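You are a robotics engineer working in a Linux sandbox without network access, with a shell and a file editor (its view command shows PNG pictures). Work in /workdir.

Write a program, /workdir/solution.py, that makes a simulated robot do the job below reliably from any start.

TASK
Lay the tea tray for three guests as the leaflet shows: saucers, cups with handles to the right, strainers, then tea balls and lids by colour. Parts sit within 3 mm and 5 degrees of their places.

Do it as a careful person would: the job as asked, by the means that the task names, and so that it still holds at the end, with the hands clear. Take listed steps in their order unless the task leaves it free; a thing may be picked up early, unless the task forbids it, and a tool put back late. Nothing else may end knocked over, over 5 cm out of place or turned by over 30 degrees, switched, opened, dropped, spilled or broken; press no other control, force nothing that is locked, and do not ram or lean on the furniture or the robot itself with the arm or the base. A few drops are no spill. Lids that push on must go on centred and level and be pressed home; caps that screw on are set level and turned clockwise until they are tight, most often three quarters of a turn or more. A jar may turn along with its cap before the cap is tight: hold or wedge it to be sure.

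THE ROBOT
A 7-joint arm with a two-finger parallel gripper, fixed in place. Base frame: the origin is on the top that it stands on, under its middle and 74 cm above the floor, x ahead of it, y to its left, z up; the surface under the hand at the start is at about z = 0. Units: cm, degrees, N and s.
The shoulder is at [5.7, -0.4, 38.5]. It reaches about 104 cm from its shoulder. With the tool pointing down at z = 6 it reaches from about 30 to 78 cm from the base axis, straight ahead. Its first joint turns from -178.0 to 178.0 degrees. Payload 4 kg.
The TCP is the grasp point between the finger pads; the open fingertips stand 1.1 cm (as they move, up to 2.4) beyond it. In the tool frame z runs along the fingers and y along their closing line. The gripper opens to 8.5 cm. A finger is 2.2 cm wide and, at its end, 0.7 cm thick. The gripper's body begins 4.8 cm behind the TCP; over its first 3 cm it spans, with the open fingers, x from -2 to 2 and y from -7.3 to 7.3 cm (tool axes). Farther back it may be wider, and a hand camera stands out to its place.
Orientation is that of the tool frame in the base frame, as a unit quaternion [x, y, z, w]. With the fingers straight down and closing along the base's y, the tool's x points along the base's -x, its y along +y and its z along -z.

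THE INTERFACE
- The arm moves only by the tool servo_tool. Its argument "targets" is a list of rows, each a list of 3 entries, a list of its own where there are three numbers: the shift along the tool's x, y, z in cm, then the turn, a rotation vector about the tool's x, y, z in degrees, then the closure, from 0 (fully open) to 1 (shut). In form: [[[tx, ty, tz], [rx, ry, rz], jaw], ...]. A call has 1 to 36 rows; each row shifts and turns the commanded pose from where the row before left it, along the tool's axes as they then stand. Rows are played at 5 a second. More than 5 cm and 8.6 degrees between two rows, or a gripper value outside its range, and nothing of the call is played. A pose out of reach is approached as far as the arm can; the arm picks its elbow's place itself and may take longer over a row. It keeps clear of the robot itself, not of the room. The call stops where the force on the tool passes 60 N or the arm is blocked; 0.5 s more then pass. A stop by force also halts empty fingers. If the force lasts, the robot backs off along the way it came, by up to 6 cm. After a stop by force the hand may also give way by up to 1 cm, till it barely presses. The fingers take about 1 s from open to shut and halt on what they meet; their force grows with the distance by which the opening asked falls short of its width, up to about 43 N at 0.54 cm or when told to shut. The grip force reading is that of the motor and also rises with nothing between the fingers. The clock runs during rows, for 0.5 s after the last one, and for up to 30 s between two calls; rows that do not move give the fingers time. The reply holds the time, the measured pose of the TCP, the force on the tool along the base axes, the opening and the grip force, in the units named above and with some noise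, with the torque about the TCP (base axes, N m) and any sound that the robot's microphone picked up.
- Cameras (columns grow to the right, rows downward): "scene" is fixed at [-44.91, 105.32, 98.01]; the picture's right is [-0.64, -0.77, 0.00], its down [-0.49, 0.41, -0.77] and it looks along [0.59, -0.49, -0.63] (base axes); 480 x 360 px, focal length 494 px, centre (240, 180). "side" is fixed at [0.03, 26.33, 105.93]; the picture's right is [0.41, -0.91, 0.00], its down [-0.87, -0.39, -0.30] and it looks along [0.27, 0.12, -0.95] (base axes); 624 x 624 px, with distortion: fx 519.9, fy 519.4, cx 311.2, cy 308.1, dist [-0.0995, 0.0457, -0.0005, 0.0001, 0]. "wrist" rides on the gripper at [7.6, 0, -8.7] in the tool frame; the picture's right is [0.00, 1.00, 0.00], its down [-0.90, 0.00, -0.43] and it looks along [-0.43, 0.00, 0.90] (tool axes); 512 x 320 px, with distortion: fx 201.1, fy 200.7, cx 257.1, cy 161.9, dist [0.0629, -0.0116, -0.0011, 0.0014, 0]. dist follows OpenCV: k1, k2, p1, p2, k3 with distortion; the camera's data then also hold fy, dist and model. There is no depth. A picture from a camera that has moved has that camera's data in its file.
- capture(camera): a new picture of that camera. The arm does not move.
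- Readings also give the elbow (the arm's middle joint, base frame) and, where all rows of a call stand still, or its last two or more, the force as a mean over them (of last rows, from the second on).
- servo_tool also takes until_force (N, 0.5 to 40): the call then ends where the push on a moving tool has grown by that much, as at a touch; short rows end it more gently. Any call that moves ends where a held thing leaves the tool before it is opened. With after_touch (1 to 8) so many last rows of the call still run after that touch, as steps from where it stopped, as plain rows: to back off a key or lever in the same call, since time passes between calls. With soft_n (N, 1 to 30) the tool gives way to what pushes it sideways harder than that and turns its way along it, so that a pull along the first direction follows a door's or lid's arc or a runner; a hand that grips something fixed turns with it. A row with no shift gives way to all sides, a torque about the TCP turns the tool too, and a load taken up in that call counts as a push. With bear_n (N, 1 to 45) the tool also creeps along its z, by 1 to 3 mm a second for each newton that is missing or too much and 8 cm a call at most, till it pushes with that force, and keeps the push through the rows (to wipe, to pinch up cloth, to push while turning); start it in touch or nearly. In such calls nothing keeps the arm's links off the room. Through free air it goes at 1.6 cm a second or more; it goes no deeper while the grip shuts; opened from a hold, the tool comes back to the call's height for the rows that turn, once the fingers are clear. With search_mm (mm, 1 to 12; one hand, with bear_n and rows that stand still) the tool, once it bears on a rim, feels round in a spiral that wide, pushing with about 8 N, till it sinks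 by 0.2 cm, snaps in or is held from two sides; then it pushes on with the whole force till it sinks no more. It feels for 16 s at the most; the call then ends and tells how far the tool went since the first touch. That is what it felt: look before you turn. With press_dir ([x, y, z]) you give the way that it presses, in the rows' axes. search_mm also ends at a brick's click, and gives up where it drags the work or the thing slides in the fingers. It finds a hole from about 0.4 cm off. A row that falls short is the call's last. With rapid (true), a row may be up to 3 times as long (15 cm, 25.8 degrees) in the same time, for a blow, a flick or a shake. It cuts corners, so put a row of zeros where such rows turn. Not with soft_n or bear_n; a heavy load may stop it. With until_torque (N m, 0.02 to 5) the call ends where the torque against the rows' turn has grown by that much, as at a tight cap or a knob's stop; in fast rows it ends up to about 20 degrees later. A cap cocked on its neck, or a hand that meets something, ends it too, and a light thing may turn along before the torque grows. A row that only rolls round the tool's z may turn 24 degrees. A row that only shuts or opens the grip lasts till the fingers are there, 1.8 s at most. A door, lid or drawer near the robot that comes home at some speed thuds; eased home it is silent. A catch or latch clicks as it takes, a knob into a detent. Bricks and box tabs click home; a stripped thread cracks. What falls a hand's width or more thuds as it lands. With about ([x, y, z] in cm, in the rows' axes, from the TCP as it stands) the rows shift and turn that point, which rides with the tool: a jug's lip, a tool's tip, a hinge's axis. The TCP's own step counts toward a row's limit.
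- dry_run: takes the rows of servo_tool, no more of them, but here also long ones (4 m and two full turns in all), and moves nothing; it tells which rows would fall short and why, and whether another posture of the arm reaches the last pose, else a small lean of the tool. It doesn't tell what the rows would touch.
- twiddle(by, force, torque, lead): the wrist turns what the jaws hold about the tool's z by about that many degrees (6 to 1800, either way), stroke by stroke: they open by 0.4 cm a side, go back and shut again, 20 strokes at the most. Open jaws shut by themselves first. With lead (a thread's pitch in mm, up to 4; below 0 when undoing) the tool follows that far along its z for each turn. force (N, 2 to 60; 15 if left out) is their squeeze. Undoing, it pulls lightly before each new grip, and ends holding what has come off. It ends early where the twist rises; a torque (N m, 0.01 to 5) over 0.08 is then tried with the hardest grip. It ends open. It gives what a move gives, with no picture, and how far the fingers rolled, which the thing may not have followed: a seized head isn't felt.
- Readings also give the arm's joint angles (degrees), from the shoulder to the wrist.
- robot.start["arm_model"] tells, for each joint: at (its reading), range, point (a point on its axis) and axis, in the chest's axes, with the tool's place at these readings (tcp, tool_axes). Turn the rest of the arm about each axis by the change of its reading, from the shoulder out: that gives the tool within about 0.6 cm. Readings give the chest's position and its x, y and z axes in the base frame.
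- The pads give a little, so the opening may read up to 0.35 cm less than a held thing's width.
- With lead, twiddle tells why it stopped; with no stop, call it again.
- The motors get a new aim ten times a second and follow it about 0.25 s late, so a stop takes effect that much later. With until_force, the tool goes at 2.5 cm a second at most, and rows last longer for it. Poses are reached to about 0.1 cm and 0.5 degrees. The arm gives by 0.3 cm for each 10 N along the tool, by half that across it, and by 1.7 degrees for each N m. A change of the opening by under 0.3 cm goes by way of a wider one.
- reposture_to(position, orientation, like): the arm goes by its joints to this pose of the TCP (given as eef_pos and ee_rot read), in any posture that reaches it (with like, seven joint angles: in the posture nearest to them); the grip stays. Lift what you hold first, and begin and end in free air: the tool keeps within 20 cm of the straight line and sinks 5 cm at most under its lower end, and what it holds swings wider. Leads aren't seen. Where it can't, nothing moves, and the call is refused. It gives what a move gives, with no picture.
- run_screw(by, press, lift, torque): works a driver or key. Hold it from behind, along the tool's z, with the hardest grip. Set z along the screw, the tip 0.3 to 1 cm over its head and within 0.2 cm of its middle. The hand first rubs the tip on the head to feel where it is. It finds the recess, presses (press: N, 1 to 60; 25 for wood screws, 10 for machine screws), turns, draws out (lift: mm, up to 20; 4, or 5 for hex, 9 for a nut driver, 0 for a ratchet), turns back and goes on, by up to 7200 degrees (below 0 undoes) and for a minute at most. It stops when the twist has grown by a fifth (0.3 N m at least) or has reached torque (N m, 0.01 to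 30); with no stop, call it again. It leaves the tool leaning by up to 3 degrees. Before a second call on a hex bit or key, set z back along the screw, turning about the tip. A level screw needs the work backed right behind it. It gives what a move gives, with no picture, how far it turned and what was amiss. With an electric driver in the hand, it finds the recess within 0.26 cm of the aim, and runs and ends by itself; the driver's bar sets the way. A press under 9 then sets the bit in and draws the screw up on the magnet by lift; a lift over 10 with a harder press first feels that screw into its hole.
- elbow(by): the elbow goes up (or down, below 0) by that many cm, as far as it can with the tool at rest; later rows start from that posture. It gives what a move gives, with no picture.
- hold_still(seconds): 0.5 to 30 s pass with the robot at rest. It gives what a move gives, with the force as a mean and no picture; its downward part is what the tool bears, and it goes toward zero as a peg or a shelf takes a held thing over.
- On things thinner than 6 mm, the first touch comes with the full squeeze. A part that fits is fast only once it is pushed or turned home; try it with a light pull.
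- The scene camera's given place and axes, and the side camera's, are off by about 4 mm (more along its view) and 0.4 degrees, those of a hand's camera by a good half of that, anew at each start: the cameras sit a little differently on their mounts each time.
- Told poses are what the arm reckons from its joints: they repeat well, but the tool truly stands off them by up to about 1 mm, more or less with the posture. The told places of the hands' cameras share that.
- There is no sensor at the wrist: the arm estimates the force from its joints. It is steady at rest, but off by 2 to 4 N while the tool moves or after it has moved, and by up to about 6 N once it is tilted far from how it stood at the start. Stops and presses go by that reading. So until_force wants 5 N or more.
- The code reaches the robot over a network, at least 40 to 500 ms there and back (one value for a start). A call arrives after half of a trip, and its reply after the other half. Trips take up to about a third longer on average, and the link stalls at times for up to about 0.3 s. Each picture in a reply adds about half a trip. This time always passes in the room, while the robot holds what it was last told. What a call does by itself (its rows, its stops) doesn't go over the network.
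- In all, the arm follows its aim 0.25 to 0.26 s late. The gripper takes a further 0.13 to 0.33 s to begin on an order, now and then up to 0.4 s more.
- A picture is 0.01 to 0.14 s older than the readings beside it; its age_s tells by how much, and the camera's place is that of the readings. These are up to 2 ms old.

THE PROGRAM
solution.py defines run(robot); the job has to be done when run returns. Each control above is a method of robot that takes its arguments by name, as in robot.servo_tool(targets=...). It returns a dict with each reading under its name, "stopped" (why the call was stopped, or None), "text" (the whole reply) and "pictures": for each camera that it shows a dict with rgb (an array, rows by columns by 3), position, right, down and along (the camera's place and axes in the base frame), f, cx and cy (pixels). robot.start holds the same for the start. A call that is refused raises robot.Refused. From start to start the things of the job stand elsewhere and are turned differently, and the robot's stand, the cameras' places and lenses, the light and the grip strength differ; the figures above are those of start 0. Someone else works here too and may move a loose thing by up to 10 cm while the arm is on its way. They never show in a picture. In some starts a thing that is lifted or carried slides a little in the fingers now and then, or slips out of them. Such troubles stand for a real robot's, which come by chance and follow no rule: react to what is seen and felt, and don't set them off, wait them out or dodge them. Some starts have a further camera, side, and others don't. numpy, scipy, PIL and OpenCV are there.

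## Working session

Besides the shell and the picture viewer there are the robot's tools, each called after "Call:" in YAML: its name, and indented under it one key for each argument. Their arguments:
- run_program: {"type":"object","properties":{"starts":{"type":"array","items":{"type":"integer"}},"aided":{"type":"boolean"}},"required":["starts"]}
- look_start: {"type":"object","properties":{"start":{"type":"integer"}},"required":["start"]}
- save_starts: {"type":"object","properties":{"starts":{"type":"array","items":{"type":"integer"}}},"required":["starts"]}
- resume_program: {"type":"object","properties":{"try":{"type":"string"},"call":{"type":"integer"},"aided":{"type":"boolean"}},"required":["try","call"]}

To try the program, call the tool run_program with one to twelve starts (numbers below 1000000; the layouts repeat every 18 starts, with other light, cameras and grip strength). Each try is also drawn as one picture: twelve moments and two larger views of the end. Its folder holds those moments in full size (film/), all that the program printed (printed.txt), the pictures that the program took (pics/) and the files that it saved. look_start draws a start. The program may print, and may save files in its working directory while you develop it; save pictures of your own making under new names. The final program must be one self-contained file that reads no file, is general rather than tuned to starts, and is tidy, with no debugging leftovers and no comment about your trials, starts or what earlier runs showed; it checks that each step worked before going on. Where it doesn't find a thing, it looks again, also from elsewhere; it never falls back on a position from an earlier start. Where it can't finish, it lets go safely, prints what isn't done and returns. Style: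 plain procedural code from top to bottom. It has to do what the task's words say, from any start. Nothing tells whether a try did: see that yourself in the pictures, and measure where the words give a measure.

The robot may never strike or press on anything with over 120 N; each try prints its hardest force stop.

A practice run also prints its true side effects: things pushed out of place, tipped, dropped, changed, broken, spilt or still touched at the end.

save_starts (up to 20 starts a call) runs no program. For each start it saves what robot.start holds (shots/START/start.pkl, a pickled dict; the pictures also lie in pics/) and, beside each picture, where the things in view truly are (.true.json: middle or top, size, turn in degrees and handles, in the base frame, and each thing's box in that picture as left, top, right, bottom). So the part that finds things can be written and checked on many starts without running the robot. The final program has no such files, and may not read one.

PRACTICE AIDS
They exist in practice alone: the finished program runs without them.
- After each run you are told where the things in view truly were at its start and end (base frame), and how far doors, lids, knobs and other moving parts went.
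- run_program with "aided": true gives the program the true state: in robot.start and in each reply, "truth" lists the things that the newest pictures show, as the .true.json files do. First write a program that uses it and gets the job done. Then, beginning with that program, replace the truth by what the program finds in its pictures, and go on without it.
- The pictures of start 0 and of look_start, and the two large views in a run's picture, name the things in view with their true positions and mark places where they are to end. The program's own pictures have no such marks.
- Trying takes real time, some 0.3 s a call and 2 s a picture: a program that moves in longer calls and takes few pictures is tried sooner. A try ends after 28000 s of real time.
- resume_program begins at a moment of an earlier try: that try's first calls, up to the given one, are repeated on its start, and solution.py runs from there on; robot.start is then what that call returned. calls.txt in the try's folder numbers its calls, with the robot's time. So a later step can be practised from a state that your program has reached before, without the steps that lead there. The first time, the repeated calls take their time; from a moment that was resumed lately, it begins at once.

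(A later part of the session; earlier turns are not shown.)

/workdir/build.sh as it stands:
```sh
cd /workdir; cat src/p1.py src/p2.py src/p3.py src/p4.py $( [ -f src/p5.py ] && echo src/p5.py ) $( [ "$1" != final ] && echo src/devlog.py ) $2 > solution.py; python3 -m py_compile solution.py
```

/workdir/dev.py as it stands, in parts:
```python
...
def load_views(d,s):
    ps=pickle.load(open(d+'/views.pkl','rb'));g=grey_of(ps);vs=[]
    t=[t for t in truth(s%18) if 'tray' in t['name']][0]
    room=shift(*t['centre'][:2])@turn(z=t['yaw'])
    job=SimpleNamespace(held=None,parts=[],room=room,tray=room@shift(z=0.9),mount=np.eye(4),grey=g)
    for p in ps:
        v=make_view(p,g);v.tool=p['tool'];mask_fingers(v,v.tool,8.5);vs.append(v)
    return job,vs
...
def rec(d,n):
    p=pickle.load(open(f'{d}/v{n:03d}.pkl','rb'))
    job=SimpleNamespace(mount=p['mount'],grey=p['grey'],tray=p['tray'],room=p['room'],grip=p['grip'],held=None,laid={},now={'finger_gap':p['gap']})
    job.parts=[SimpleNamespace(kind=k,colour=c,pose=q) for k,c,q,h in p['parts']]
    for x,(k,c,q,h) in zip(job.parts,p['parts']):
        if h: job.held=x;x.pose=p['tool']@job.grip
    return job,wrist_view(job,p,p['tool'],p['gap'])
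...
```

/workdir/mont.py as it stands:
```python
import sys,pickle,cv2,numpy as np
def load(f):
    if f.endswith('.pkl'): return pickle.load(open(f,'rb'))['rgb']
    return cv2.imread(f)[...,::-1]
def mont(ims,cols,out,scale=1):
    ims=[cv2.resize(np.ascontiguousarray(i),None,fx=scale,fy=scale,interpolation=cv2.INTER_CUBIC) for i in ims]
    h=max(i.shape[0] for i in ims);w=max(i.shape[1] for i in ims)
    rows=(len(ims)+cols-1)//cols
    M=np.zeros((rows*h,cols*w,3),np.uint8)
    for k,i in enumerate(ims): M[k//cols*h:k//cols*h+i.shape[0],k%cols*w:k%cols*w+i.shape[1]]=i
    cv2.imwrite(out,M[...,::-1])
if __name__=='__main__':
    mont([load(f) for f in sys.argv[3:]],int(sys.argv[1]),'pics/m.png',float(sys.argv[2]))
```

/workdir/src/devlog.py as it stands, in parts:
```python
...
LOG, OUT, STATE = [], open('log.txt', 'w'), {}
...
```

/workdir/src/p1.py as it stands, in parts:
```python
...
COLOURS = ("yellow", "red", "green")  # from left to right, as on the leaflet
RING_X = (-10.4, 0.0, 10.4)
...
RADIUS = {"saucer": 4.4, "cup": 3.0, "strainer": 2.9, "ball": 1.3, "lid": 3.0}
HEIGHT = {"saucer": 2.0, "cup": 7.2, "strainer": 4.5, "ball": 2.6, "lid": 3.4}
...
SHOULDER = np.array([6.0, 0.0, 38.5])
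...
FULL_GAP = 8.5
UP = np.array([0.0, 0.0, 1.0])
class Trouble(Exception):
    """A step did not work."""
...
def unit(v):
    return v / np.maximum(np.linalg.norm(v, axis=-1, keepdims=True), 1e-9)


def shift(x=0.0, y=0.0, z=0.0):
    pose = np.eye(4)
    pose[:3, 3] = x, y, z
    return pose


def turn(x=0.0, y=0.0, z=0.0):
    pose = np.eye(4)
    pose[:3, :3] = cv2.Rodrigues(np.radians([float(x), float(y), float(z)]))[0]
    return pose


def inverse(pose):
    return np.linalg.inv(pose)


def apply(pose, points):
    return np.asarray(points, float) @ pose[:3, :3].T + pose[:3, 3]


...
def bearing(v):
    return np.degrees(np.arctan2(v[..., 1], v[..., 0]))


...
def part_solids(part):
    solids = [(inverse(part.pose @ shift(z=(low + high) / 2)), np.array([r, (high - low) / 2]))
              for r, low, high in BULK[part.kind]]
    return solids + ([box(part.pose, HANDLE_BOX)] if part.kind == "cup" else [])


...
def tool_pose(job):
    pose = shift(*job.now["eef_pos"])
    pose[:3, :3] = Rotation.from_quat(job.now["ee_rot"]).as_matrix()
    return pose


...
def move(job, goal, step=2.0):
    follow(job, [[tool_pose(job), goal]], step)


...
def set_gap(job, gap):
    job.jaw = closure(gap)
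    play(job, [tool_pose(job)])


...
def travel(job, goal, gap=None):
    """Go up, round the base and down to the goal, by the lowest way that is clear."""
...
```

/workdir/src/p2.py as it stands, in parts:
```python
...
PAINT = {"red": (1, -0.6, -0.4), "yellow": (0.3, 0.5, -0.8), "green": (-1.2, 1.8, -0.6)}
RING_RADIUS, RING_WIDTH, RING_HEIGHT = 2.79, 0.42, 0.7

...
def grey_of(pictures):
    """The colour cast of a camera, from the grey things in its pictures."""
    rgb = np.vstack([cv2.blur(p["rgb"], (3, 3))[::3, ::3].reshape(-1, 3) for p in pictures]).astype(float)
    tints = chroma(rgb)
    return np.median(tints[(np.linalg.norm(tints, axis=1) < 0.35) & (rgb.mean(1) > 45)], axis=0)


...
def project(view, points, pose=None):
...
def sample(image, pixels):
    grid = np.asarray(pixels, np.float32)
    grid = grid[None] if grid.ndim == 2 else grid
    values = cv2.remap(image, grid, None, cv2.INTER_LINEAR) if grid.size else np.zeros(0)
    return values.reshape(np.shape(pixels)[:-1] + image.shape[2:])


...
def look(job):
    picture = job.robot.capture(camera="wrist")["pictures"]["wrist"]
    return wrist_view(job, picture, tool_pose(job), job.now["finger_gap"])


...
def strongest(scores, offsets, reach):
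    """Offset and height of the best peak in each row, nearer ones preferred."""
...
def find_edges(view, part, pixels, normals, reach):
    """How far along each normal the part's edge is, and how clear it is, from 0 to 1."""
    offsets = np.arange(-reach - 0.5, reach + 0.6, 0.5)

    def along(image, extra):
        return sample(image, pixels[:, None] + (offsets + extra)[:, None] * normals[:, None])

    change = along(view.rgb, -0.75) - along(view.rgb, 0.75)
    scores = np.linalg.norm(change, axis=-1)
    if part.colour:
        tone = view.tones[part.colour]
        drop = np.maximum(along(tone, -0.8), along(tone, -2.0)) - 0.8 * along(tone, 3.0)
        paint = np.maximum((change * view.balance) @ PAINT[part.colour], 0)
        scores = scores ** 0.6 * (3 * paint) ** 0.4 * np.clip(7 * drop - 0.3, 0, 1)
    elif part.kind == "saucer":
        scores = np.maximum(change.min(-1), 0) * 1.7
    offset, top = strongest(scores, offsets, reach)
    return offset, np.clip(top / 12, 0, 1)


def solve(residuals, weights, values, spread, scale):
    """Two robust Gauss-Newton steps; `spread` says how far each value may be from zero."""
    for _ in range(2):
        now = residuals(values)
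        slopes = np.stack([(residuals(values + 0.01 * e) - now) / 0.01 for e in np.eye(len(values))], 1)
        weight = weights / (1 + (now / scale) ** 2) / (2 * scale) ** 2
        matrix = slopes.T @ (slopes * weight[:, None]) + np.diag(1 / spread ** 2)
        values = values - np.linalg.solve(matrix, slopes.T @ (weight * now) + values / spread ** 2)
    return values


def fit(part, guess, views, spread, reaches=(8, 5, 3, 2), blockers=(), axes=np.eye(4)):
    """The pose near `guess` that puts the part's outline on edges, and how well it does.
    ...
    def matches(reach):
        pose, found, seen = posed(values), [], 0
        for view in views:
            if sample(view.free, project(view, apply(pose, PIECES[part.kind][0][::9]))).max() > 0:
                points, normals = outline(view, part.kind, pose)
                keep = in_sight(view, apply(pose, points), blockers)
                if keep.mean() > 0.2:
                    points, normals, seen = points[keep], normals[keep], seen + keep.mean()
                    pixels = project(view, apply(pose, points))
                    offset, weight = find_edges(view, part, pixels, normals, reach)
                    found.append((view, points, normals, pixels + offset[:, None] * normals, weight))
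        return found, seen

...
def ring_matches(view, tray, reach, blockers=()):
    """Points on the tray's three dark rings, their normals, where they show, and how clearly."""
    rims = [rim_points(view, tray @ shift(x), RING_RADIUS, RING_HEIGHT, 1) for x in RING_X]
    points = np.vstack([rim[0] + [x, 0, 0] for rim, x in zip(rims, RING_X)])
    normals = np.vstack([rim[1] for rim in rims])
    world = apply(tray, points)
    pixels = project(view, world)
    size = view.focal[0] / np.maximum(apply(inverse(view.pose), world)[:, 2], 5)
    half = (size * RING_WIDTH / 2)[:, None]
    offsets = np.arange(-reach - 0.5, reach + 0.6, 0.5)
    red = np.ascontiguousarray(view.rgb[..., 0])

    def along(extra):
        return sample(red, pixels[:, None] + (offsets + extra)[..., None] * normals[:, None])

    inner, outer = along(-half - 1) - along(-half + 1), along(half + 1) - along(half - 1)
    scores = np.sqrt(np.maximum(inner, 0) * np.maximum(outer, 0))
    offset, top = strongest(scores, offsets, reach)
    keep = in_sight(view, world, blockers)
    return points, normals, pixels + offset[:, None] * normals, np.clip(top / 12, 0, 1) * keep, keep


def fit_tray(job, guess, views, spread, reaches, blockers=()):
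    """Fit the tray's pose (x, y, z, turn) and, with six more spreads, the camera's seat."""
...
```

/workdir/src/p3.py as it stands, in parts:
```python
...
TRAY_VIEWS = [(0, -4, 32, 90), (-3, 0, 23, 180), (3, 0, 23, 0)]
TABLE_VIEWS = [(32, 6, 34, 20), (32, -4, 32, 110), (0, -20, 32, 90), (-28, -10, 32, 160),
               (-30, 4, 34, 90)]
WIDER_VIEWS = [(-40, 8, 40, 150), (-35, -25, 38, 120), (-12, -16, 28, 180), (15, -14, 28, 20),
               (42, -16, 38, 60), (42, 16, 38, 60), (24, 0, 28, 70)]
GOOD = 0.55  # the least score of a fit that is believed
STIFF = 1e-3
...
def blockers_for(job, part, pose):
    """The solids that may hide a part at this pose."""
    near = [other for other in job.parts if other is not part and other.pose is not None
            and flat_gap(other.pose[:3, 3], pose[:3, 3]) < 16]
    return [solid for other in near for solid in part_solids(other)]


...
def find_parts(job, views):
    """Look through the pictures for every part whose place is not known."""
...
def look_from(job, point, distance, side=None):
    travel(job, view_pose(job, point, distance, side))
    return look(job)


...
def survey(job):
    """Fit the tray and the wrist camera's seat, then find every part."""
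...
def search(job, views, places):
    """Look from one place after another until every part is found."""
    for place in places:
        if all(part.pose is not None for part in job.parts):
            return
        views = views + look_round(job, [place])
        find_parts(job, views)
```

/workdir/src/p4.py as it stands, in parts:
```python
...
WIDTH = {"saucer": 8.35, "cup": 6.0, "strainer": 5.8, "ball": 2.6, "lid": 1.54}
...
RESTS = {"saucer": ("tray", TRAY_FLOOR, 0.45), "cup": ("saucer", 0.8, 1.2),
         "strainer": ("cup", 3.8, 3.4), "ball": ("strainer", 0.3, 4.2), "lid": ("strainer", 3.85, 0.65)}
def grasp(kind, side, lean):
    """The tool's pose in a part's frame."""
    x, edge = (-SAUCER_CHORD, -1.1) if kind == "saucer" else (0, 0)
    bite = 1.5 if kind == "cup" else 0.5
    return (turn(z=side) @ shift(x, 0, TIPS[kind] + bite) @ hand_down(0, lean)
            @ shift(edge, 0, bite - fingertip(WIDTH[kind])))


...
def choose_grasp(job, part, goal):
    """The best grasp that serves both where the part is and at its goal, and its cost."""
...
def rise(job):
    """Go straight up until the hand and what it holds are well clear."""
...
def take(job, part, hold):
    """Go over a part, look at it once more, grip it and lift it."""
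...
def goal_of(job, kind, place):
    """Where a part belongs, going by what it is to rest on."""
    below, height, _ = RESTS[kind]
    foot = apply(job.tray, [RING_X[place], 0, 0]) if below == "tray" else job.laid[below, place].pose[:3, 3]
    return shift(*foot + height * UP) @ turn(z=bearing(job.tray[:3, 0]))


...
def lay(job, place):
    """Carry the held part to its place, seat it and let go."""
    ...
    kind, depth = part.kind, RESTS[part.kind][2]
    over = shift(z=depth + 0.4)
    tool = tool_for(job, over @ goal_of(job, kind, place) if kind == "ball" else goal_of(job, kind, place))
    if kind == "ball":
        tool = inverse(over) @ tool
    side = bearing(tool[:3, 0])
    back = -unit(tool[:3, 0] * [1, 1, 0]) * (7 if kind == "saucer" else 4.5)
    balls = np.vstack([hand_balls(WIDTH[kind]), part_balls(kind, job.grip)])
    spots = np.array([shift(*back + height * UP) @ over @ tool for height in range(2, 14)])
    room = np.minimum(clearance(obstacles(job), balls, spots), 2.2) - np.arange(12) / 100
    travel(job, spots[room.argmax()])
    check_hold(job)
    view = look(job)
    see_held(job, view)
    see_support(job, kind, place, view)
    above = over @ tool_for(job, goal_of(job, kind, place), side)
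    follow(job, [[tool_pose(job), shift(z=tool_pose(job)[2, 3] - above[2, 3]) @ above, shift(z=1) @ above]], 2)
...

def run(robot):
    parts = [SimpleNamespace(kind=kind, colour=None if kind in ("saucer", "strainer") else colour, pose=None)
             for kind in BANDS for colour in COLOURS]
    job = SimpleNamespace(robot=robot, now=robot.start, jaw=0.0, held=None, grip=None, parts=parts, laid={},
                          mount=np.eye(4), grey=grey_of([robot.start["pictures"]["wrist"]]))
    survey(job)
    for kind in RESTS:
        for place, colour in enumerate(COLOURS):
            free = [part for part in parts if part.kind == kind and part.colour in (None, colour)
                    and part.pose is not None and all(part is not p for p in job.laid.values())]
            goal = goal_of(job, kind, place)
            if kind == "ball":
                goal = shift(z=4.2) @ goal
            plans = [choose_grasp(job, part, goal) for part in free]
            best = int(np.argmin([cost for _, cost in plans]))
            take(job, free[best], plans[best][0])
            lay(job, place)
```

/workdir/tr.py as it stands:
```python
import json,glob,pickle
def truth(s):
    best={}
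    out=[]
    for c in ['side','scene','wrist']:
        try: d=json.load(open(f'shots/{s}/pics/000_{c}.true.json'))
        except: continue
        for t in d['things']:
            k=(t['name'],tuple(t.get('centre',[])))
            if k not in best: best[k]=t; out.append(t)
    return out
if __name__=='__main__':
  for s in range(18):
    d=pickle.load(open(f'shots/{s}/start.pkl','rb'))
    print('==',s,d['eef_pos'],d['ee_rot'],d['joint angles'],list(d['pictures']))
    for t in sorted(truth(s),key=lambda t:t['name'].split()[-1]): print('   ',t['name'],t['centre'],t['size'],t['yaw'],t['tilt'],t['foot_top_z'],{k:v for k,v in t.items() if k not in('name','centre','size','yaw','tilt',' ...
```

View /workdir/pics/m.png

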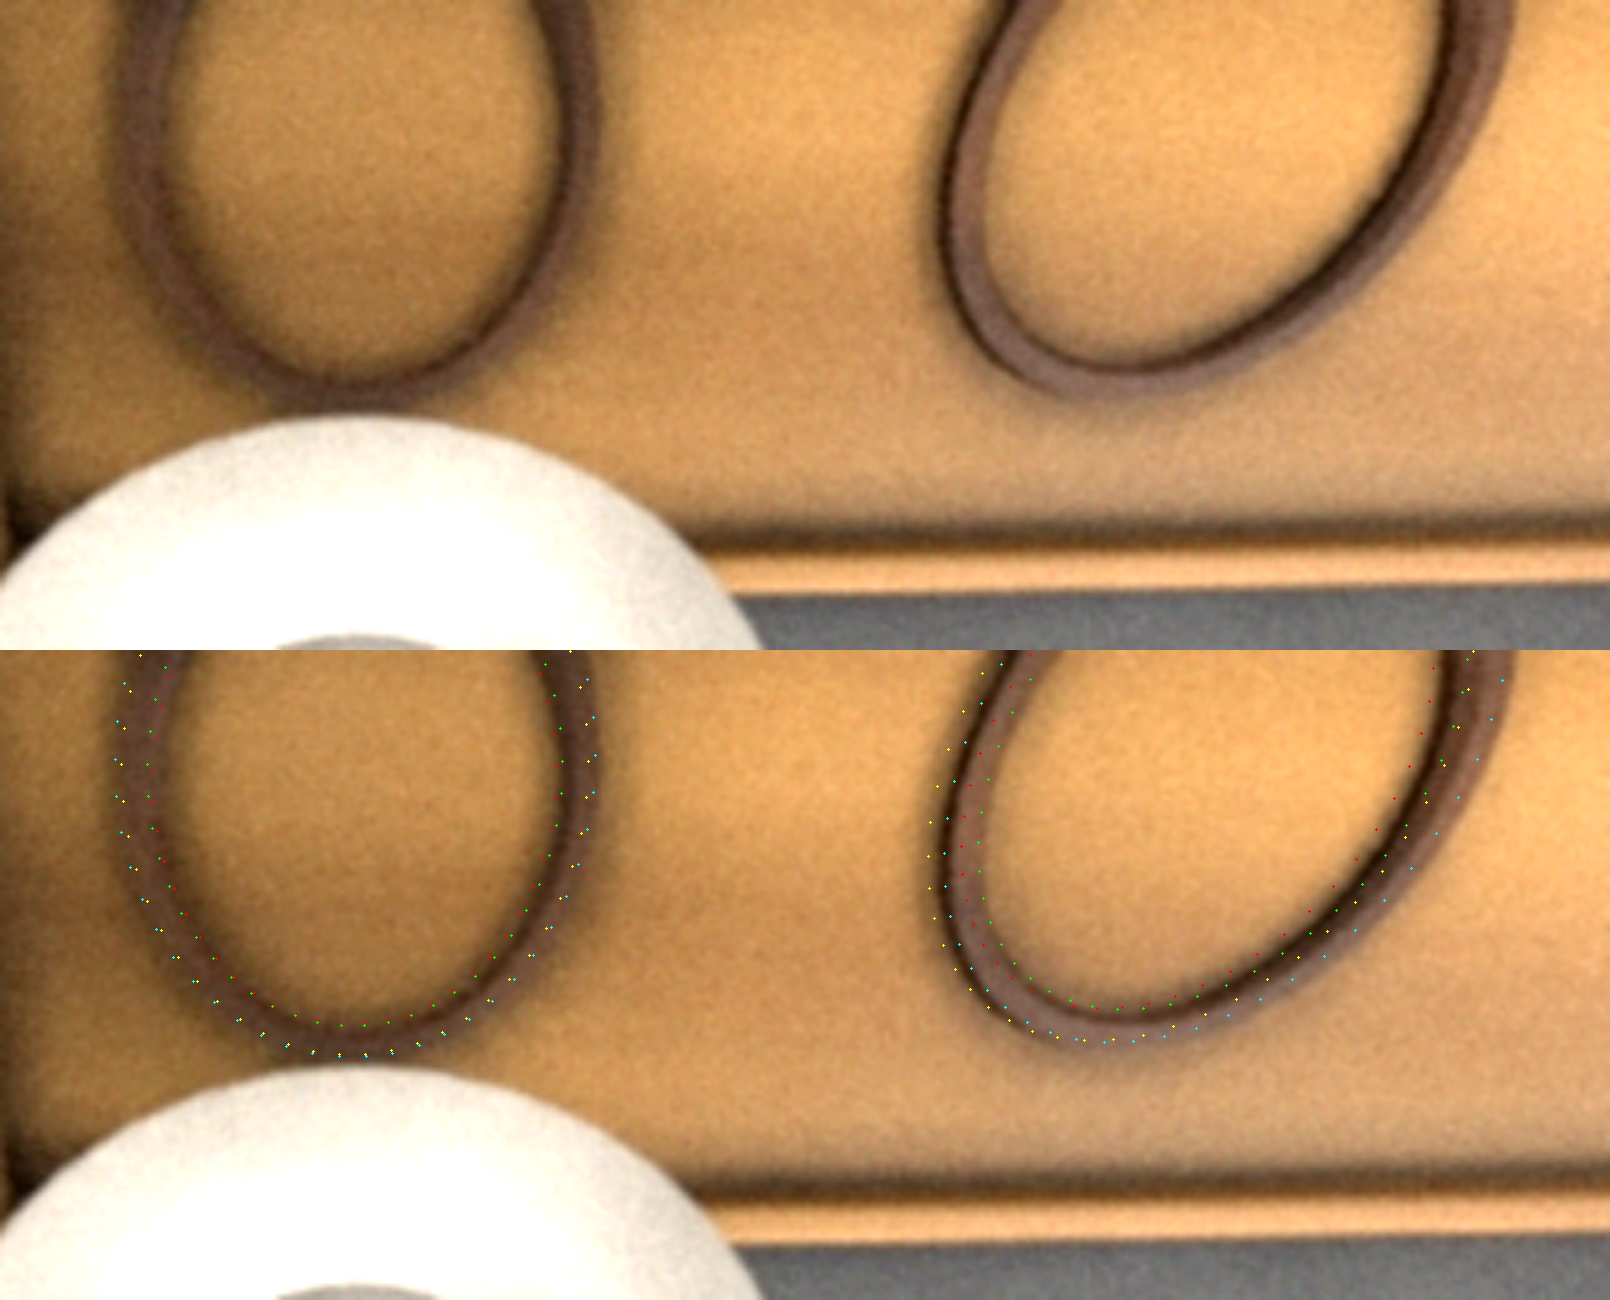

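```bash
cd /workdir; python3 - <<'E'
s=open('src/p2.py').read()
a=s.index('    size = view.focal[0] /');b=s.index('    offset, top = strongest(scores, offsets, reach)\n    keep')
s=s[:a]+'''    outward = unit(points - np.repeat(RING_X, 60)[:, None] * [1, 0, 0] - RING_HEIGHT * UP)
    half = sum(np.abs(((project(view, apply(tray, points + step)) - pixels) * normals).sum(1))
               for step in (outward * RING_WIDTH / 2, UP * RING_RISE / 2))[:, None]
    offsets = np.arange(-reach - 0.5, reach + 0.6, 0.5)
    red = np.ascontiguousarray(view.rgb[..., 0])

    def along(extra):
        return sample(red, pixels[:, None] + (offsets + extra)[..., None] * normals[:, None])

    blur = 1 + half / 4
    inner, outer = along(-half - blur) - along(-half + blur), along(half + blur) - along(half - blur)
    scores = np.sqrt(np.maximum(inner, 0) * np.maximum(outer, 0))
'''+s[b:]
s=s.replace('RING_RADIUS, RING_WIDTH, RING_HEIGHT = 2.79, 0.42, 0.7','RING_RADIUS, RING_HEIGHT, RING_WIDTH, RING_RISE = 2.8, 0.75, 0.42, 0.3')
open('src/p2.py','w').write(s)
E
cat > t10.py <<'E'
exec(open('dev.py').read())
job,v=rec('runs/009_start0',9)
bl=[s for p in job.parts if p.kind=='saucer' for s in part_solids(p)]
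for RING_WIDTH,RING_RISE,RING_RADIUS,RING_HEIGHT in ((.42,.3,2.8,.75),(.42,.4,2.8,.8),(.5,.4,2.8,.75),(.42,.3,2.82,.8),(.42,.3,2.78,.7)):
    r=fit_tray(job,job.tray,[v],[.5,.5,STIFF,.3],(8,5,3,2),bl);o=[round(r.score,2),round(r.seen,2),r.pose[:2,3]-job.tray[:2,3]]
    for s in (19,25,30):
        j,vs=load_views(f'runs/008_start{s}',s);r=fit_tray(j,j.tray,vs,[2,2,STIFF,3,.3,.3,.3,.4,.4,.4],(6,4,3,2,2));o+=[round(r.score,3),r.mount[:3,3]]
    print(*o)
E
python3 t10.py
```

```text
0.56 1.22 [ 0.02 -0.05] 0.894 [0.49 0.09 0.03] 0.914 [ 0.15  0.18 -0.13] 0.91 [ 0.08 -0.14  0.16]
0.65 1.2 [-0.02 -0.05] 0.892 [ 0.49  0.11 -0.01] 0.916 [ 0.16  0.19 -0.17] 0.909 [ 0.08 -0.12  0.13]
0.75 1.2 [-0.04 -0.09] 0.896 [0.49 0.08 0.04] 0.928 [ 0.16  0.16 -0.13] 0.925 [ 0.07 -0.16  0.17]
0.51 1.23 [0.08 0.  ] 0.882 [ 0.5   0.1  -0.01] 0.901 [ 0.17  0.19 -0.18] 0.894 [ 0.09 -0.11  0.12]
0.54 1.23 [-0.03 -0.08] 0.887 [0.48 0.07 0.07] 0.911 [ 0.15  0.16 -0.09] 0.908 [ 0.08 -0.16  0.21]
```

```bash
cd /workdir; python3 - <<'E'
s=open('src/p2.py').read()
s=s.replace('2.8, 0.75, 0.42, 0.3','2.8, 0.75, 0.55, 0.4')
s=s.replace('''def solve(residuals''','''def leeway(view, pose):
    """The pixels that count as one unit of misfit: more than one where a thing is near."""
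    return max(1, view.focal[0] / np.linalg.norm(view.pose[:3, 3] - pose[:3, 3]) / 10)


def solve(residuals''')
s=s.replace('''found.append((view, points, normals, pixels + offset[:, None] * normals, weight))''','''found.append((view, points, normals / leeway(view, frame),
                                  pixels + offset[:, None] * normals, weight))''')
s=s.replace('''    return points, normals, pixels + offset[:, None] * normals, np.clip(top / 12, 0, 1) * keep, keep''','''    return (points, normals / leeway(view, tray), pixels + offset[:, None] * normals,
            np.clip(top / 12, 0, 1) * keep, keep)''')
open('src/p2.py','w').write(s)
s=open('src/p4.py').read()
s=s.replace('for height in range(2, 14)])','for height in np.arange(12) + (5 if kind == "saucer" else 2)])')
open('src/p4.py','w').write(s)
E
sed -i 's/in ((.42,.3,2.8,.75).*/in ((.55,.4,2.8,.75),(.62,.4,2.8,.75),(.55,.4,2.82,.75)):/' t10.py; python3 t10.py; sh build.sh
```

```text
0.77 1.2 [-0.05 -0.1 ] 0.899 [0.49 0.08 0.04] 0.933 [ 0.16  0.16 -0.12] 0.928 [ 0.08 -0.17  0.17]
0.78 1.22 [-0.06 -0.1 ] 0.896 [0.49 0.07 0.03] 0.935 [ 0.16  0.15 -0.12] 0.925 [ 0.08 -0.17  0.17]
0.75 1.2 [-0.02 -0.09] 0.888 [0.49 0.07 0.04] 0.919 [ 0.16  0.16 -0.12] 0.914 [ 0.08 -0.16  0.17]
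```

Call:
run_program:
  starts: [0]
  aided: true

```text
start 0: the program ran to its end; ended at 62 s after 22 calls; force stops 0; side effects: none; picture: runs/010_start0/film.png
truly, at the start (base frame, cm): bamboo tea tray middle [37.8, 40.0, 2.4], turned -90.0 degrees; saucer middle [41.8, 75.0, 1.9], turned -90.0 degrees; yellow tea cup middle [31.2, 2.2, 4.5], turned -109.0 degrees; tea strainer middle [29.7, 17.8, 3.2], turned -173.0 degrees; yellow tea ball middle [17.1, 61.4, 2.2], turned -47.0 degrees; yellow cup lid middle [13.5, 39.0, 1.8], turned -24.0 degrees; saucer middle [29.3, 75.0, 1.9], turned -90.0 degrees; red tea cup middle [42.3, 16.2, 4.5], turned -90.0 degrees; tea strainer middle [22.3, 19.0, 3.2], turned -90.0 degrees; red tea ball middle [22.4, 63.3, 2.2], turned 118.0 degrees; red cup lid middle [26.3, 27.2, 2.6], turned -88.0 degrees; saucer middle [40.3, 63.5, 1.9], turned -90.0 degrees; green tea cup middle [55.8, 11.8, 3.6], turned 30.0 degrees; tea strainer middle [21.3, 9.5, 3.2], turned -90.0 degrees; green tea ball middle [29.5, 67.6, 2.2], turned -74.0 degrees; green cup lid middle [22.8, 50.0, 2.6], turned -90.0 degrees
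truly, at the end (base frame, cm): bamboo tea tray middle [37.8, 40.0, 2.4], turned -90.0 degrees; saucer middle [41.8, 75.0, 1.9], turned -90.0 degrees; yellow tea cup middle [31.2, 2.2, 4.5], turned -109.0 degrees; tea strainer middle [29.7, 17.8, 3.2], turned -173.0 degrees; yellow tea ball middle [17.1, 61.4, 2.2], turned -47.0 degrees; yellow cup lid middle [13.5, 39.0, 1.8], turned -24.0 degrees; saucer middle [29.3, 75.0, 1.9], turned -90.0 degrees; red tea cup middle [42.3, 16.2, 4.5], turned -90.0 degrees; tea strainer middle [22.3, 19.0, 3.2], turned -90.0 degrees; red tea ball middle [22.4, 63.3, 2.2], turned 118.0 degrees; red cup lid middle [26.3, 27.2, 2.6], turned -88.0 degrees; saucer middle [40.0, 62.2, 1.9], turned -94.0 degrees; green tea cup middle [55.8, 11.8, 3.6], turned 30.0 degrees; tea strainer middle [21.3, 9.5, 3.2], turned -90.0 degrees; green tea ball middle [29.5, 67.6, 2.2], turned -74.0 degrees; green cup lid middle [22.8, 50.0, 2.6], turned -90.0 degrees
oom.argmax()])
    ~~~~~~^^^^^^^^^^^^^^^^^^^^^^^^^^^
  File "solution.py", line 1125, in new
    try: r = old(*a, **k)
             ~~~^^^^^^^^^
  File "solution.py", line 331, in travel
    follow(job, [leg for leg in legs if leg is arc or abs(leg[0][2, 3] - leg[1][2, 3]) > 0.01])
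    ~~~~~~^^^^^^^^^^^^^^^^^^^^^^^^^^^^^^^^^^^^^^^^^^^^^^^^^^^^^^^^^^^^^^^^^^^^^^^^^^^^^^^^^^^^^
  File "solution.py", line 262, in follow
    raise Trouble(stopped or f"the arm fell {missed:.1f} cm short")
<run_path>.Trouble: stopped in row 7: the held thing left the tool; the commanded pose is now the measured one
```

```bash
cd /workdir; grep -v '^  File\|^    [a-z~ ]*[~^]' $(ls -d runs/* | tail -1)/log.txt
```

```text
survey [-0.08  0.14  0.07] [ 0.01 -0.19 -0.17] [37.72 40.09  0.9 ] []
 plan  saucer [29.42 75.05  0.9 ] cost 2.63 polar [ 73.  76.   3.  -1.  -0. -10.]
 plan  saucer [40.44 63.57  0.9 ] cost 1.60 polar [61. 70.  3. 11. -0. -0.]
 plan  saucer [41.89 74.99  0.9 ] cost 4.18 polar [ 64.  81.   3.   2.   1. -20.]
TAKE  saucer
   refit  saucer v8 score 0.99 seen 1.00 moved [-0.01 -0.05  0.11] err [0.13 0.03 0.11] tilt 0.0/0
   took, gap 8.29 force 40.7 t 59.9
!! travel: stopped in row 7: the held thing left the tool; the commanded pose is now the measured one
Traceback (most recent call last):
<run_path>.Trouble: stopped in row 7: the held thing left the tool; the commanded pose is now the measured one

cpu 7.513491875
```

```bash
cd /workdir; tail -7 runs/010_start0/calls.txt | cut -c1-420; echo; tail -7 runs/009_start0/calls.txt | cut -c1-300
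```

```text
16 40.3 s capture
17 50.0 s servo_tool
18 50.5 s capture
19 55.6 s servo_tool
20 57.8 s servo_tool
21 59.9 s servo_tool
22 62.2 s servo_tool

17 50.1 s servo_tool
18 50.5 s capture
19 55.7 s servo_tool
20 57.8 s servo_tool
21 59.9 s servo_tool
22 64.2 s servo_tool
23 64.7 s capture
```

View /workdir/runs/010_start0/film.png

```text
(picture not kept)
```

```bash
cd /workdir; python3 - <<'E'
s=open('src/p4.py').read()
a=s.index('def run(robot):')
s=s[:a]+'''def recover(job):
    """Get clear after a mishap and find again whatever is lost."""
    if job.held and abs(job.now["finger_gap"] - WIDTH[job.held.kind] + 0.1) > 0.6:
        job.held.pose, job.held = None, None
    if job.held:
        raise Trouble("still held")
    spot = tool_pose(job)[:3, 3] * [1, 1, 0] + 2 * UP
    set_gap(job, FULL_GAP)
    rise(job)
    side = bearing(tool_pose(job)[:3, 0])
    views = [look_from(job, spot, 28, side + swing) for swing in (0, 90)]
    for part in job.parts:
        if part.pose is not None and part not in job.laid.values():
            found = fit(part, part.pose, views, [0.3, 0.3, 0.1, 1, 1, 2], (3, 2), blockers_for(job, part, part.pose))
            if found.seen > 0.5 and found.score < GOOD:
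                part.pose = None
    find_parts(job, views)
    search(job, views, TRAY_VIEWS[:1] + TABLE_VIEWS + WIDER_VIEWS)


def do_step(job, kind, place):
    free = [part for part in job.parts if part.kind == kind and part.colour in (None, COLOURS[place])
            and part.pose is not None and all(part is not p for p in job.laid.values())]
    goal = goal_of(job, kind, place)
    if kind == "ball":
        goal = shift(z=4.2) @ goal
    plans = [choose_grasp(job, part, goal) for part in free]
    best = int(np.argmin([cost for _, cost in plans]))
    take(job, free[best], plans[best][0])
    lay(job, place)


def run(robot):
    parts = [SimpleNamespace(kind=kind, colour=None if kind in ("saucer", "strainer") else colour, pose=None)
             for kind in BANDS for colour in COLOURS]
    job = SimpleNamespace(robot=robot, now=robot.start, jaw=0.0, held=None, grip=None, parts=parts, laid={},
                          mount=np.eye(4), grey=grey_of([robot.start["pictures"]["wrist"]]))
    survey(job)
    for kind in RESTS:
        for place in range(3):
            for attempt in range(4):
                try:
                    do_step(job, kind, place)
                    break
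                except Trouble:
                    recover(job)
'''
s=s.replace('part not in job.laid.values()','all(part is not p for p in job.laid.values())')
open('src/p4.py','w').write(s)
E
sh build.sh
```

```text
(no output)
```

Call:
run_program:
  starts: [0]
  aided: true

```text
start 0: the program ran to its end; ended at 464 s after 195 calls; force stops 0; side effects: guest tea yellow broken; picture: runs/011_start0/film.png
truly, at the start (base frame, cm): bamboo tea tray middle [37.8, 40.0, 2.4], turned -90.0 degrees; saucer middle [41.8, 75.0, 1.9], turned -90.0 degrees; yellow tea cup middle [31.2, 2.2, 4.5], turned -109.0 degrees; tea strainer middle [29.7, 17.8, 3.2], turned -173.0 degrees; yellow tea ball middle [17.1, 61.4, 2.2], turned -47.0 degrees; yellow cup lid middle [13.5, 39.0, 1.8], turned -24.0 degrees; saucer middle [29.3, 75.0, 1.9], turned -90.0 degrees; red tea cup middle [42.3, 16.2, 4.5], turned -90.0 degrees; tea strainer middle [22.3, 19.0, 3.2], turned -90.0 degrees; red tea ball middle [22.4, 63.3, 2.2], turned 118.0 degrees; red cup lid middle [26.3, 27.2, 2.6], turned -88.0 degrees; saucer middle [40.3, 63.5, 1.9], turned -90.0 degrees; green tea cup middle [55.8, 11.8, 3.6], turned 30.0 degrees; tea strainer middle [21.3, 9.5, 3.2], turned -90.0 degrees; green tea ball middle [29.5, 67.6, 2.2], turned -74.0 degrees; green cup lid middle [22.8, 50.0, 2.6], turned -90.0 degrees
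truly, at the end (base frame, cm): bamboo tea tray middle [37.8, 40.0, 2.4], turned -90.0 degrees; saucer middle [37.5, 29.5, 2.5], turned -157.0 degrees; yellow tea cup middle [37.8, 49.2, 5.9], turned -89.0 degrees; tea strainer middle [37.7, 50.4, 8.1], turned -130.0 degrees; yellow tea ball middle [17.2, 61.4, 1.8], turned -47.0 degrees; yellow cup lid middle [13.5, 39.0, 1.8], turned -24.0 degrees; saucer middle [37.6, 40.1, 2.5], turned -163.0 degrees; red tea cup middle [37.7, 38.8, 5.9], turned -89.0 degrees; tea strainer middle [37.8, 40.1, 8.1], turned -84.0 degrees; red tea ball middle [22.4, 63.3, 2.2], turned 118.0 degrees; red cup lid middle [26.3, 27.2, 2.6], turned -88.0 degrees; saucer middle [37.6, 50.5, 2.5], turned -162.0 degrees; green tea cup middle [37.6, 28.4, 5.9], turned -91.0 degrees; tea strainer middle [37.7, 29.6, 8.1], turned -78.0 degrees; green tea ball middle [29.5, 67.6, 2.2], turned -74.0 degrees; green cup lid middle [22.8, 50.0, 2.6], turned -90.0 degrees
    return _wrapfunc(a, 'argmin', axis=axis, out=out, **kwds)
    return _wrapit(obj, method, *args, **kwds)
    result = getattr(arr, method)(*args, **kwds)
ValueError: attempt to get argmin of an empty sequence
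```

```bash
cd /workdir; cat > lg.sh <<'E'
for d in $(ls -d runs/$1*); do echo "== $d"; grep -v '^  File\|^ *[~^]*$\|^    try: \|^ plan  s' $d/log.txt | sed 's/stopped in row [0-9]*: //; s/; the commanded pose is now the measured one//; s/the force on the tool changed by as much as was asked/touch/; s/np.float64//g; s/  */ /g'; done
E
sh lg.sh 011
```

```text
== runs/011_start0
survey [-0.09 0.13 0.07] [-0.01 -0.18 -0.19] [37.73 40.09 0.9 ] []
TAKE saucer
 refit saucer v8 score 0.99 seen 1.00 moved [-0. -0.04 0.1 ] err [0.14 0.04 0.1 ] tilt 0.0/0
 took, gap 8.32 force 41.7 t 59.5
 held v9 score 0.99 seen 0.85 dgrip [0.01 0.04 0.07] [ 0.08 -0.33 0. ] err [0.09 0.06 0.13] tilt 0.5/0 gap 8.32
 tray v9 score 0.84 seen 1.32 [37.67 40.01 0.9 ] -89.93
 held v10 score 0.99 seen 0.85 dgrip [ 0.04 0. -0.06] [-0.04 -0.06 -0. ] err [ 0.09 -0.04 0.09] tilt 0.3/0 gap 8.32
 release ("touch; the commanded pose now lies on the row's line, as far along as the tool got", (0.1151403542469307)) [-2.1, 0.1, 0.6] [ 60. 58. 4. -60. -1. -0.]
 refit saucer v11 score 0.98 seen 1.00 moved [0.02 0.09 0.08] err [0.07 0. 0.08] tilt 0.0/0
TAKE saucer
 refit saucer v12 score 0.99 seen 1.00 moved [ 0.02 -0.06 0.11] err [0.13 0.01 0.11] tilt 0.0/0
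 took, gap 8.29 force 41.0 t 93.7
 held v13 score 1.00 seen 0.85 dgrip [0.08 0.01 0.04] [-0.06 0.16 -0.01] err [0.07 0. 0.1 ] tilt 0.1/0 gap 8.29
 tray v13 score 0.83 seen 1.68 [37.65 40.05 0.9 ] -89.71
 held v14 score 0.99 seen 0.85 dgrip [-0.03 0.03 -0. ] [-0.04 -0.24 -0.01] err [0.06 0.01 0.13] tilt 0.2/0 gap 8.29
 release ("touch; the commanded pose now lies on the row's line, as far along as the tool got", (0.08705266869158113)) [-0.7, 0.8, -1.7] [ 54. 49. 4. -54. -8. -6.]
 refit saucer v15 score 0.99 seen 1.00 moved [0.02 0.04 0.09] err [ 0.07 -0.01 0.09] tilt 0.0/0
TAKE saucer
 refit saucer v16 score 0.99 seen 1.00 moved [ 0.02 -0. 0.11] err [ 0.11 -0.01 0.11] tilt 0.0/0
 took, gap 8.32 force 41.7 t 128.6
 held v17 score 1.00 seen 0.84 dgrip [0.04 0.01 0.07] [-0.07 0.46 -0.03] err [-0. -0.01 0.09] tilt 0.3/0 gap 8.32
 tray v17 score 0.96 seen 0.55 [37.54 40.05 0.9 ] -89.71
 held v18 score 0.99 seen 0.84 dgrip [ 0.03 -0.03 -0.04] [-0.02 -0.48 -0. ] err [0.12 0.02 0.1 ] tilt 0.6/1 gap 8.32
 release ("touch; the commanded pose now lies on the row's line, as far along as the tool got", (0.12974463197050534)) [1.4, -0.4, 0.4] [ 46. 41. 4. -45. -14. -14.]
 refit saucer v19 score 0.98 seen 1.00 moved [-0.02 0.03 0.11] err [0.08 0.08 0.11] tilt 0.0/0
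 plan yellow cup [31.63 3.36 0.9 ] cost 0.73 polar [ 7. 26. 7. -75. 0. -0.]
TAKE yellow cup
 refit yellow cup v20 score 0.84 seen 1.00 moved [0.02 0.1 0.06] err [0.04 0.08 0.06] tilt 0.0/0 yaw -0.7
 took, gap 5.99 force 40.9 t 162.5
 held v21 score 0.84 seen 0.75 dgrip [-0.09 -0.11 0.02] [ 0.41 -0.87 -2.31] err [-0.07 0.19 -0.06] tilt 1.1/0 yaw -0.6 gap 5.96
 refit saucer v21 score 0.99 seen 0.70 moved [0. 0.02 0.04] err [0.08 0.02 0.12] tilt 0.0/0
 held v22 score 0.89 seen 0.75 dgrip [-0.02 0.03 0.03] [-0.01 -0.28 0.08] err [-0.09 0.17 0.02] tilt 0.5/1 yaw -1.4 gap 5.96
 release ("touch; the commanded pose now lies on the row's line, as far along as the tool got", (-0.06377317907197089)) [-0.5, 0.0, -0.1] [ 58. 60. 9. -108. -1. 1.]
 refit yellow cup v23 score 0.88 seen 1.00 moved [ 0.07 -0.02 -0.01] err [0.07 0.05 0.1 ] tilt 0.0/0 yaw -0.1
 plan red cup [42.41 17.53 0.9 ] cost 0.46 polar [ 26. 40. 7. -74. 0. -0.]
TAKE red cup
 refit red cup v24 score 0.83 seen 1.00 moved [-0.07 0.01 0.05] err [0.02 0.09 0.05] tilt 0.0/0 yaw -0.9
 took, gap 5.99 force 42.4 t 197.7
 held v25 score 0.84 seen 0.73 dgrip [-0.08 -0.17 -0.01] [ 0.84 -0.68 0.54] err [0. 0.1 0.02] tilt 0.9/0 yaw -1.5 gap 5.99
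 refit saucer v25 score 0.98 seen 0.86 moved [0.03 0. 0.05] err [ 0.1 -0.01 0.14] tilt 0.0/0
 held v26 score 0.88 seen 0.74 dgrip [-0.04 0. 0.02] [ 0.07 -0.29 -0.03] err [ 0.02 0.13 -0.05] tilt 0.2/1 yaw -1.6 gap 5.99
 release ("touch; the commanded pose now lies on the row's line, as far along as the tool got", (-0.07122319197573646)) [-0.3, -0.2, 0.9] [ 52. 51. 9. -99. -0. 1.]
 refit red cup v27 score 0.87 seen 1.00 moved [-0.04 -0.03 -0.01] err [0.08 0.11 0.13] tilt 0.0/0 yaw 0.2
 plan green cup [54.51 11.17 0.9 ] cost 0.80 polar [13. 50. 7. 16. -0. 0.]
TAKE green cup
 refit green cup v28 score 0.43 seen 1.00 moved [ 0.49 0.25 -0.08] err [0.3 0.22 0.82] tilt 0.0/0 yaw -1.2
!! take: the cup is not where it was
 plan green cup [54.74 11.17 0. ] cost 0.84 polar [13. 50. 6. 17. -0. 0.]
TAKE green cup
 refit green cup v31 score 0.87 seen 1.00 moved [-0.01 0. 0.02] err [ 0.02 -0.01 0.02] tilt 0.0/0 yaw -0.1
 took, gap 5.99 force 41.1 t 251.3
 held v32 score 0.85 seen 0.73 dgrip [-0.46 -0.12 0.08] [ 0.5 -1.88 0.18] err [ 0.1 0.38 -0.11] tilt 2.1/0 yaw -0.1 gap 5.99
 refit saucer v32 score 0.98 seen 0.90 moved [ 0.07 -0. 0.04] err [0.15 0.07 0.16] tilt 0.0/0
 held v33 score 0.91 seen 0.73 dgrip [-0.01 -0.03 0. ] [ 0.4 -0.44 -0.05] err [ 0.11 0.31 -0.13] tilt 0.5/2 yaw 0.3 gap 5.99
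 release ("touch; the commanded pose now lies on the row's line, as far along as the tool got", (-0.18460119483443904)) [-0.7, 0.2, -1.4] [ 43. 43. 9. -132. -1. 2.]
 refit green cup v34 score 0.86 seen 1.00 moved [ 0.01 -0.22 0.01] err [0.06 0. 0.17] tilt 0.0/0 yaw -0.1
TAKE strainer
 refit strainer v35 score 0.90 seen 1.00 moved [0.01 0.01 0.08] err [0.14 0.02 0.03] tilt 0.0/0
 took, gap 5.68 force 41.0 t 287.7
 held v36 score 0.92 seen 0.70 dgrip [-0.13 0.08 0. ] [ 0.16 -0.93 -0. ] err [0.08 0.01 0.05] tilt 1.1/0 gap 5.68
 refit yellow cup v36 score 0.89 seen 0.78 moved [ 0.04 -0.03 -0. ] err [0.13 0.02 0.1 ] tilt 0.0/0 yaw 0.7
 held v37 score 0.93 seen 0.70 dgrip [-0.01 0.01 -0.02] [-0.05 0.09 -0. ] err [0.08 0.01 0.11] tilt 0.2/1 gap 5.68
 release ("touch; the commanded pose now lies on the row's line, as far along as the tool got", (-0.21139453630659588)) [-1.1, -1.8, -1.1] [58. 60. 12. 3. -0. -0.]
 refit strainer v38 score 0.88 seen 1.00 moved [ 0.09 0.11 -0.04] err [0.18 0.18 0.32] tilt 0.0/0
TAKE strainer
 refit strainer v39 score 0.95 seen 1.00 moved [0.01 0.04 0.09] err [0.16 0.05 0.04] tilt 0.0/0
 took, gap 5.8 force 41.9 t 323.5
 held v40 score 0.91 seen 0.73 dgrip [-0.13 0.1 0.04] [-0.21 -0.98 0.05] err [ 0.08 -0. 0.06] tilt 0.9/0 gap 5.8
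 refit red cup v40 score 0.87 seen 0.95 moved [ 0.07 -0. 0.01] err [0.15 0.11 0.14] tilt 0.0/0 yaw -0.1
 held v41 score 0.90 seen 0.73 dgrip [-0.1 -0.02 0.08] [-0.19 -0.41 0.04] err [ 0.05 -0.07 0. ] tilt 0.4/1 gap 5.8
 release ("touch; the commanded pose now lies on the row's line, as far along as the tool got", (-0.3101472279431263)) [-0.4, -0.3, -1.5] [52. 52. 12. 3. -0. 10.]
 refit strainer v42 score 0.92 seen 1.00 moved [ 0.23 0.21 -0.06] err [0.16 0.17 0.32] tilt 0.0/0
TAKE strainer
 refit strainer v43 score 0.93 seen 1.00 moved [ 0.05 -0.01 0.08] err [0.17 0. 0.03] tilt 0.0/0
 took, gap 5.77 force 42.0 t 359.0
 held v44 score 0.79 seen 0.79 dgrip [-0.29 0.06 0.18] [ 0.26 -1.01 -0.11] err [-0.05 -0.08 0. ] tilt 1.2/0 gap 5.77
 refit green cup v44 score 0.88 seen 1.00 moved [ 0.04 0.05 -0.01] err [0.07 0.05 0.15] tilt 0.0/0 yaw -1.1
 held v45 score 0.88 seen 0.76 dgrip [ 0.03 -0.01 0.04] [-0.13 -0.09 0.05] err [-0.12 -0.14 -0.08] tilt 0.2/2 gap 5.77
 release ("touch; the commanded pose now lies on the row's line, as far along as the tool got", (-0.3884452693467235)) [-0.5, -1.9, -1.8] [43. 44. 12. -1. 1. 23.]
 refit strainer v46 score 0.91 seen 1.00 moved [ 0.2 0.3 -0.1] err [0.2 0.2 0.3] tilt 0.0/0
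 plan yellow ball [17.21 61.45 1.04] cost 0.46 polar [80. 62. 4. -2. 0. 0.]
TAKE yellow ball
 refit yellow ball v47 score 0.99 seen 1.00 moved [-0. -0. -0.] err [0.11 0.05 0.14] tilt 0.0/0
!! take: the ball is not in the fingers
Traceback (most recent call last):
ValueError: attempt to get argmin of an empty sequence
cpu 16.949172330000003
```

```bash
cd /workdir; cat > src/x1.py <<'E'

def tp(things):
    out=[]
    for t in things:
        n=t['name'];k=n.split()[-1]
        if k not in RADIUS: continue
        c=n.split()[0] if n.split()[0] in COLOURS else None
        pose=shift(*t['centre'])@turn(z=t['yaw'] if k=='cup' else 0)@shift(-1.25 if k=='cup' else 0,0,-HEIGHT[k]/2)
        out.append(SimpleNamespace(kind=k,colour=c,pose=pose))
    return out
def truejob(robot):
    T=robot.start['truth'];t=[t for t in T if 'tray' in t['name']][0]
    room=shift(*t['centre'][:2])@turn(z=t['yaw'])@shift(y=-.17)
    return SimpleNamespace(robot=robot,now=robot.start,jaw=0.0,held=None,grip=None,parts=tp(T),laid={},mount=np.eye(4),grey=grey_of([robot.start["pictures"]["wrist"]]),room=room,tray=room@shift(z=.9))
E
cat > src/x2.py <<'E'
def run(robot):
    job=truejob(robot)
    balls=[p for p in job.parts if p.kind=='ball'];st=sorted([p for p in job.parts if p.kind=='strainer'],key=lambda p:-p.pose[0,3])[0]
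    for g in (4.2,3.0,2.6,2.2,3.0,2.45):
        set_gap(job,g);print('free',g,job.now['finger_gap'],job.now['grip_force'])
    for n,b in enumerate(balls[:2]):
        hold=grasp('ball',bearing(b.pose[:3,3]-SHOULDER),0)
        travel(job,shift(z=5)@b.pose@hold,4.2);move(job,b.pose@hold,1)
        for g in ((2.6,2.55,2.5,2.45,2.4,2.35,2.3,2.25,2.2,2.1,2.0) if n==0 else (2.5,)):
            set_gap(job,g);print(b.colour,g,job.now['finger_gap'],job.now['grip_force'])
            if job.now['finger_gap']<g+.02 and g<2.4: break
        if n==0: set_gap(job,4.2);move(job,shift(z=5)@b.pose@hold);continue
        job.held,job.grip=b,inverse(hold);rise(job);print('lifted',job.now['finger_gap'],job.now['grip_force'])
        goal=shift(0.5,0,4.5+.25-.85)@st.pose@grasp('ball',bearing(st.pose[:3,3]-SHOULDER),0)
        travel(job,shift(z=4)@goal);look(job);move(job,goal,1);look(job);job.held=None;set_gap(job,4.2);move(job,shift(z=4)@goal);look(job)
        print(st.pose[:3,3],[t['centre'] for t in STATE['truth'] if t['name']==b.colour+' tea ball'])
E
cat src/x1.py src/x2.py > /tmp/x.py; sh build.sh dev /tmp/x.py
```

```text
(no output)
```

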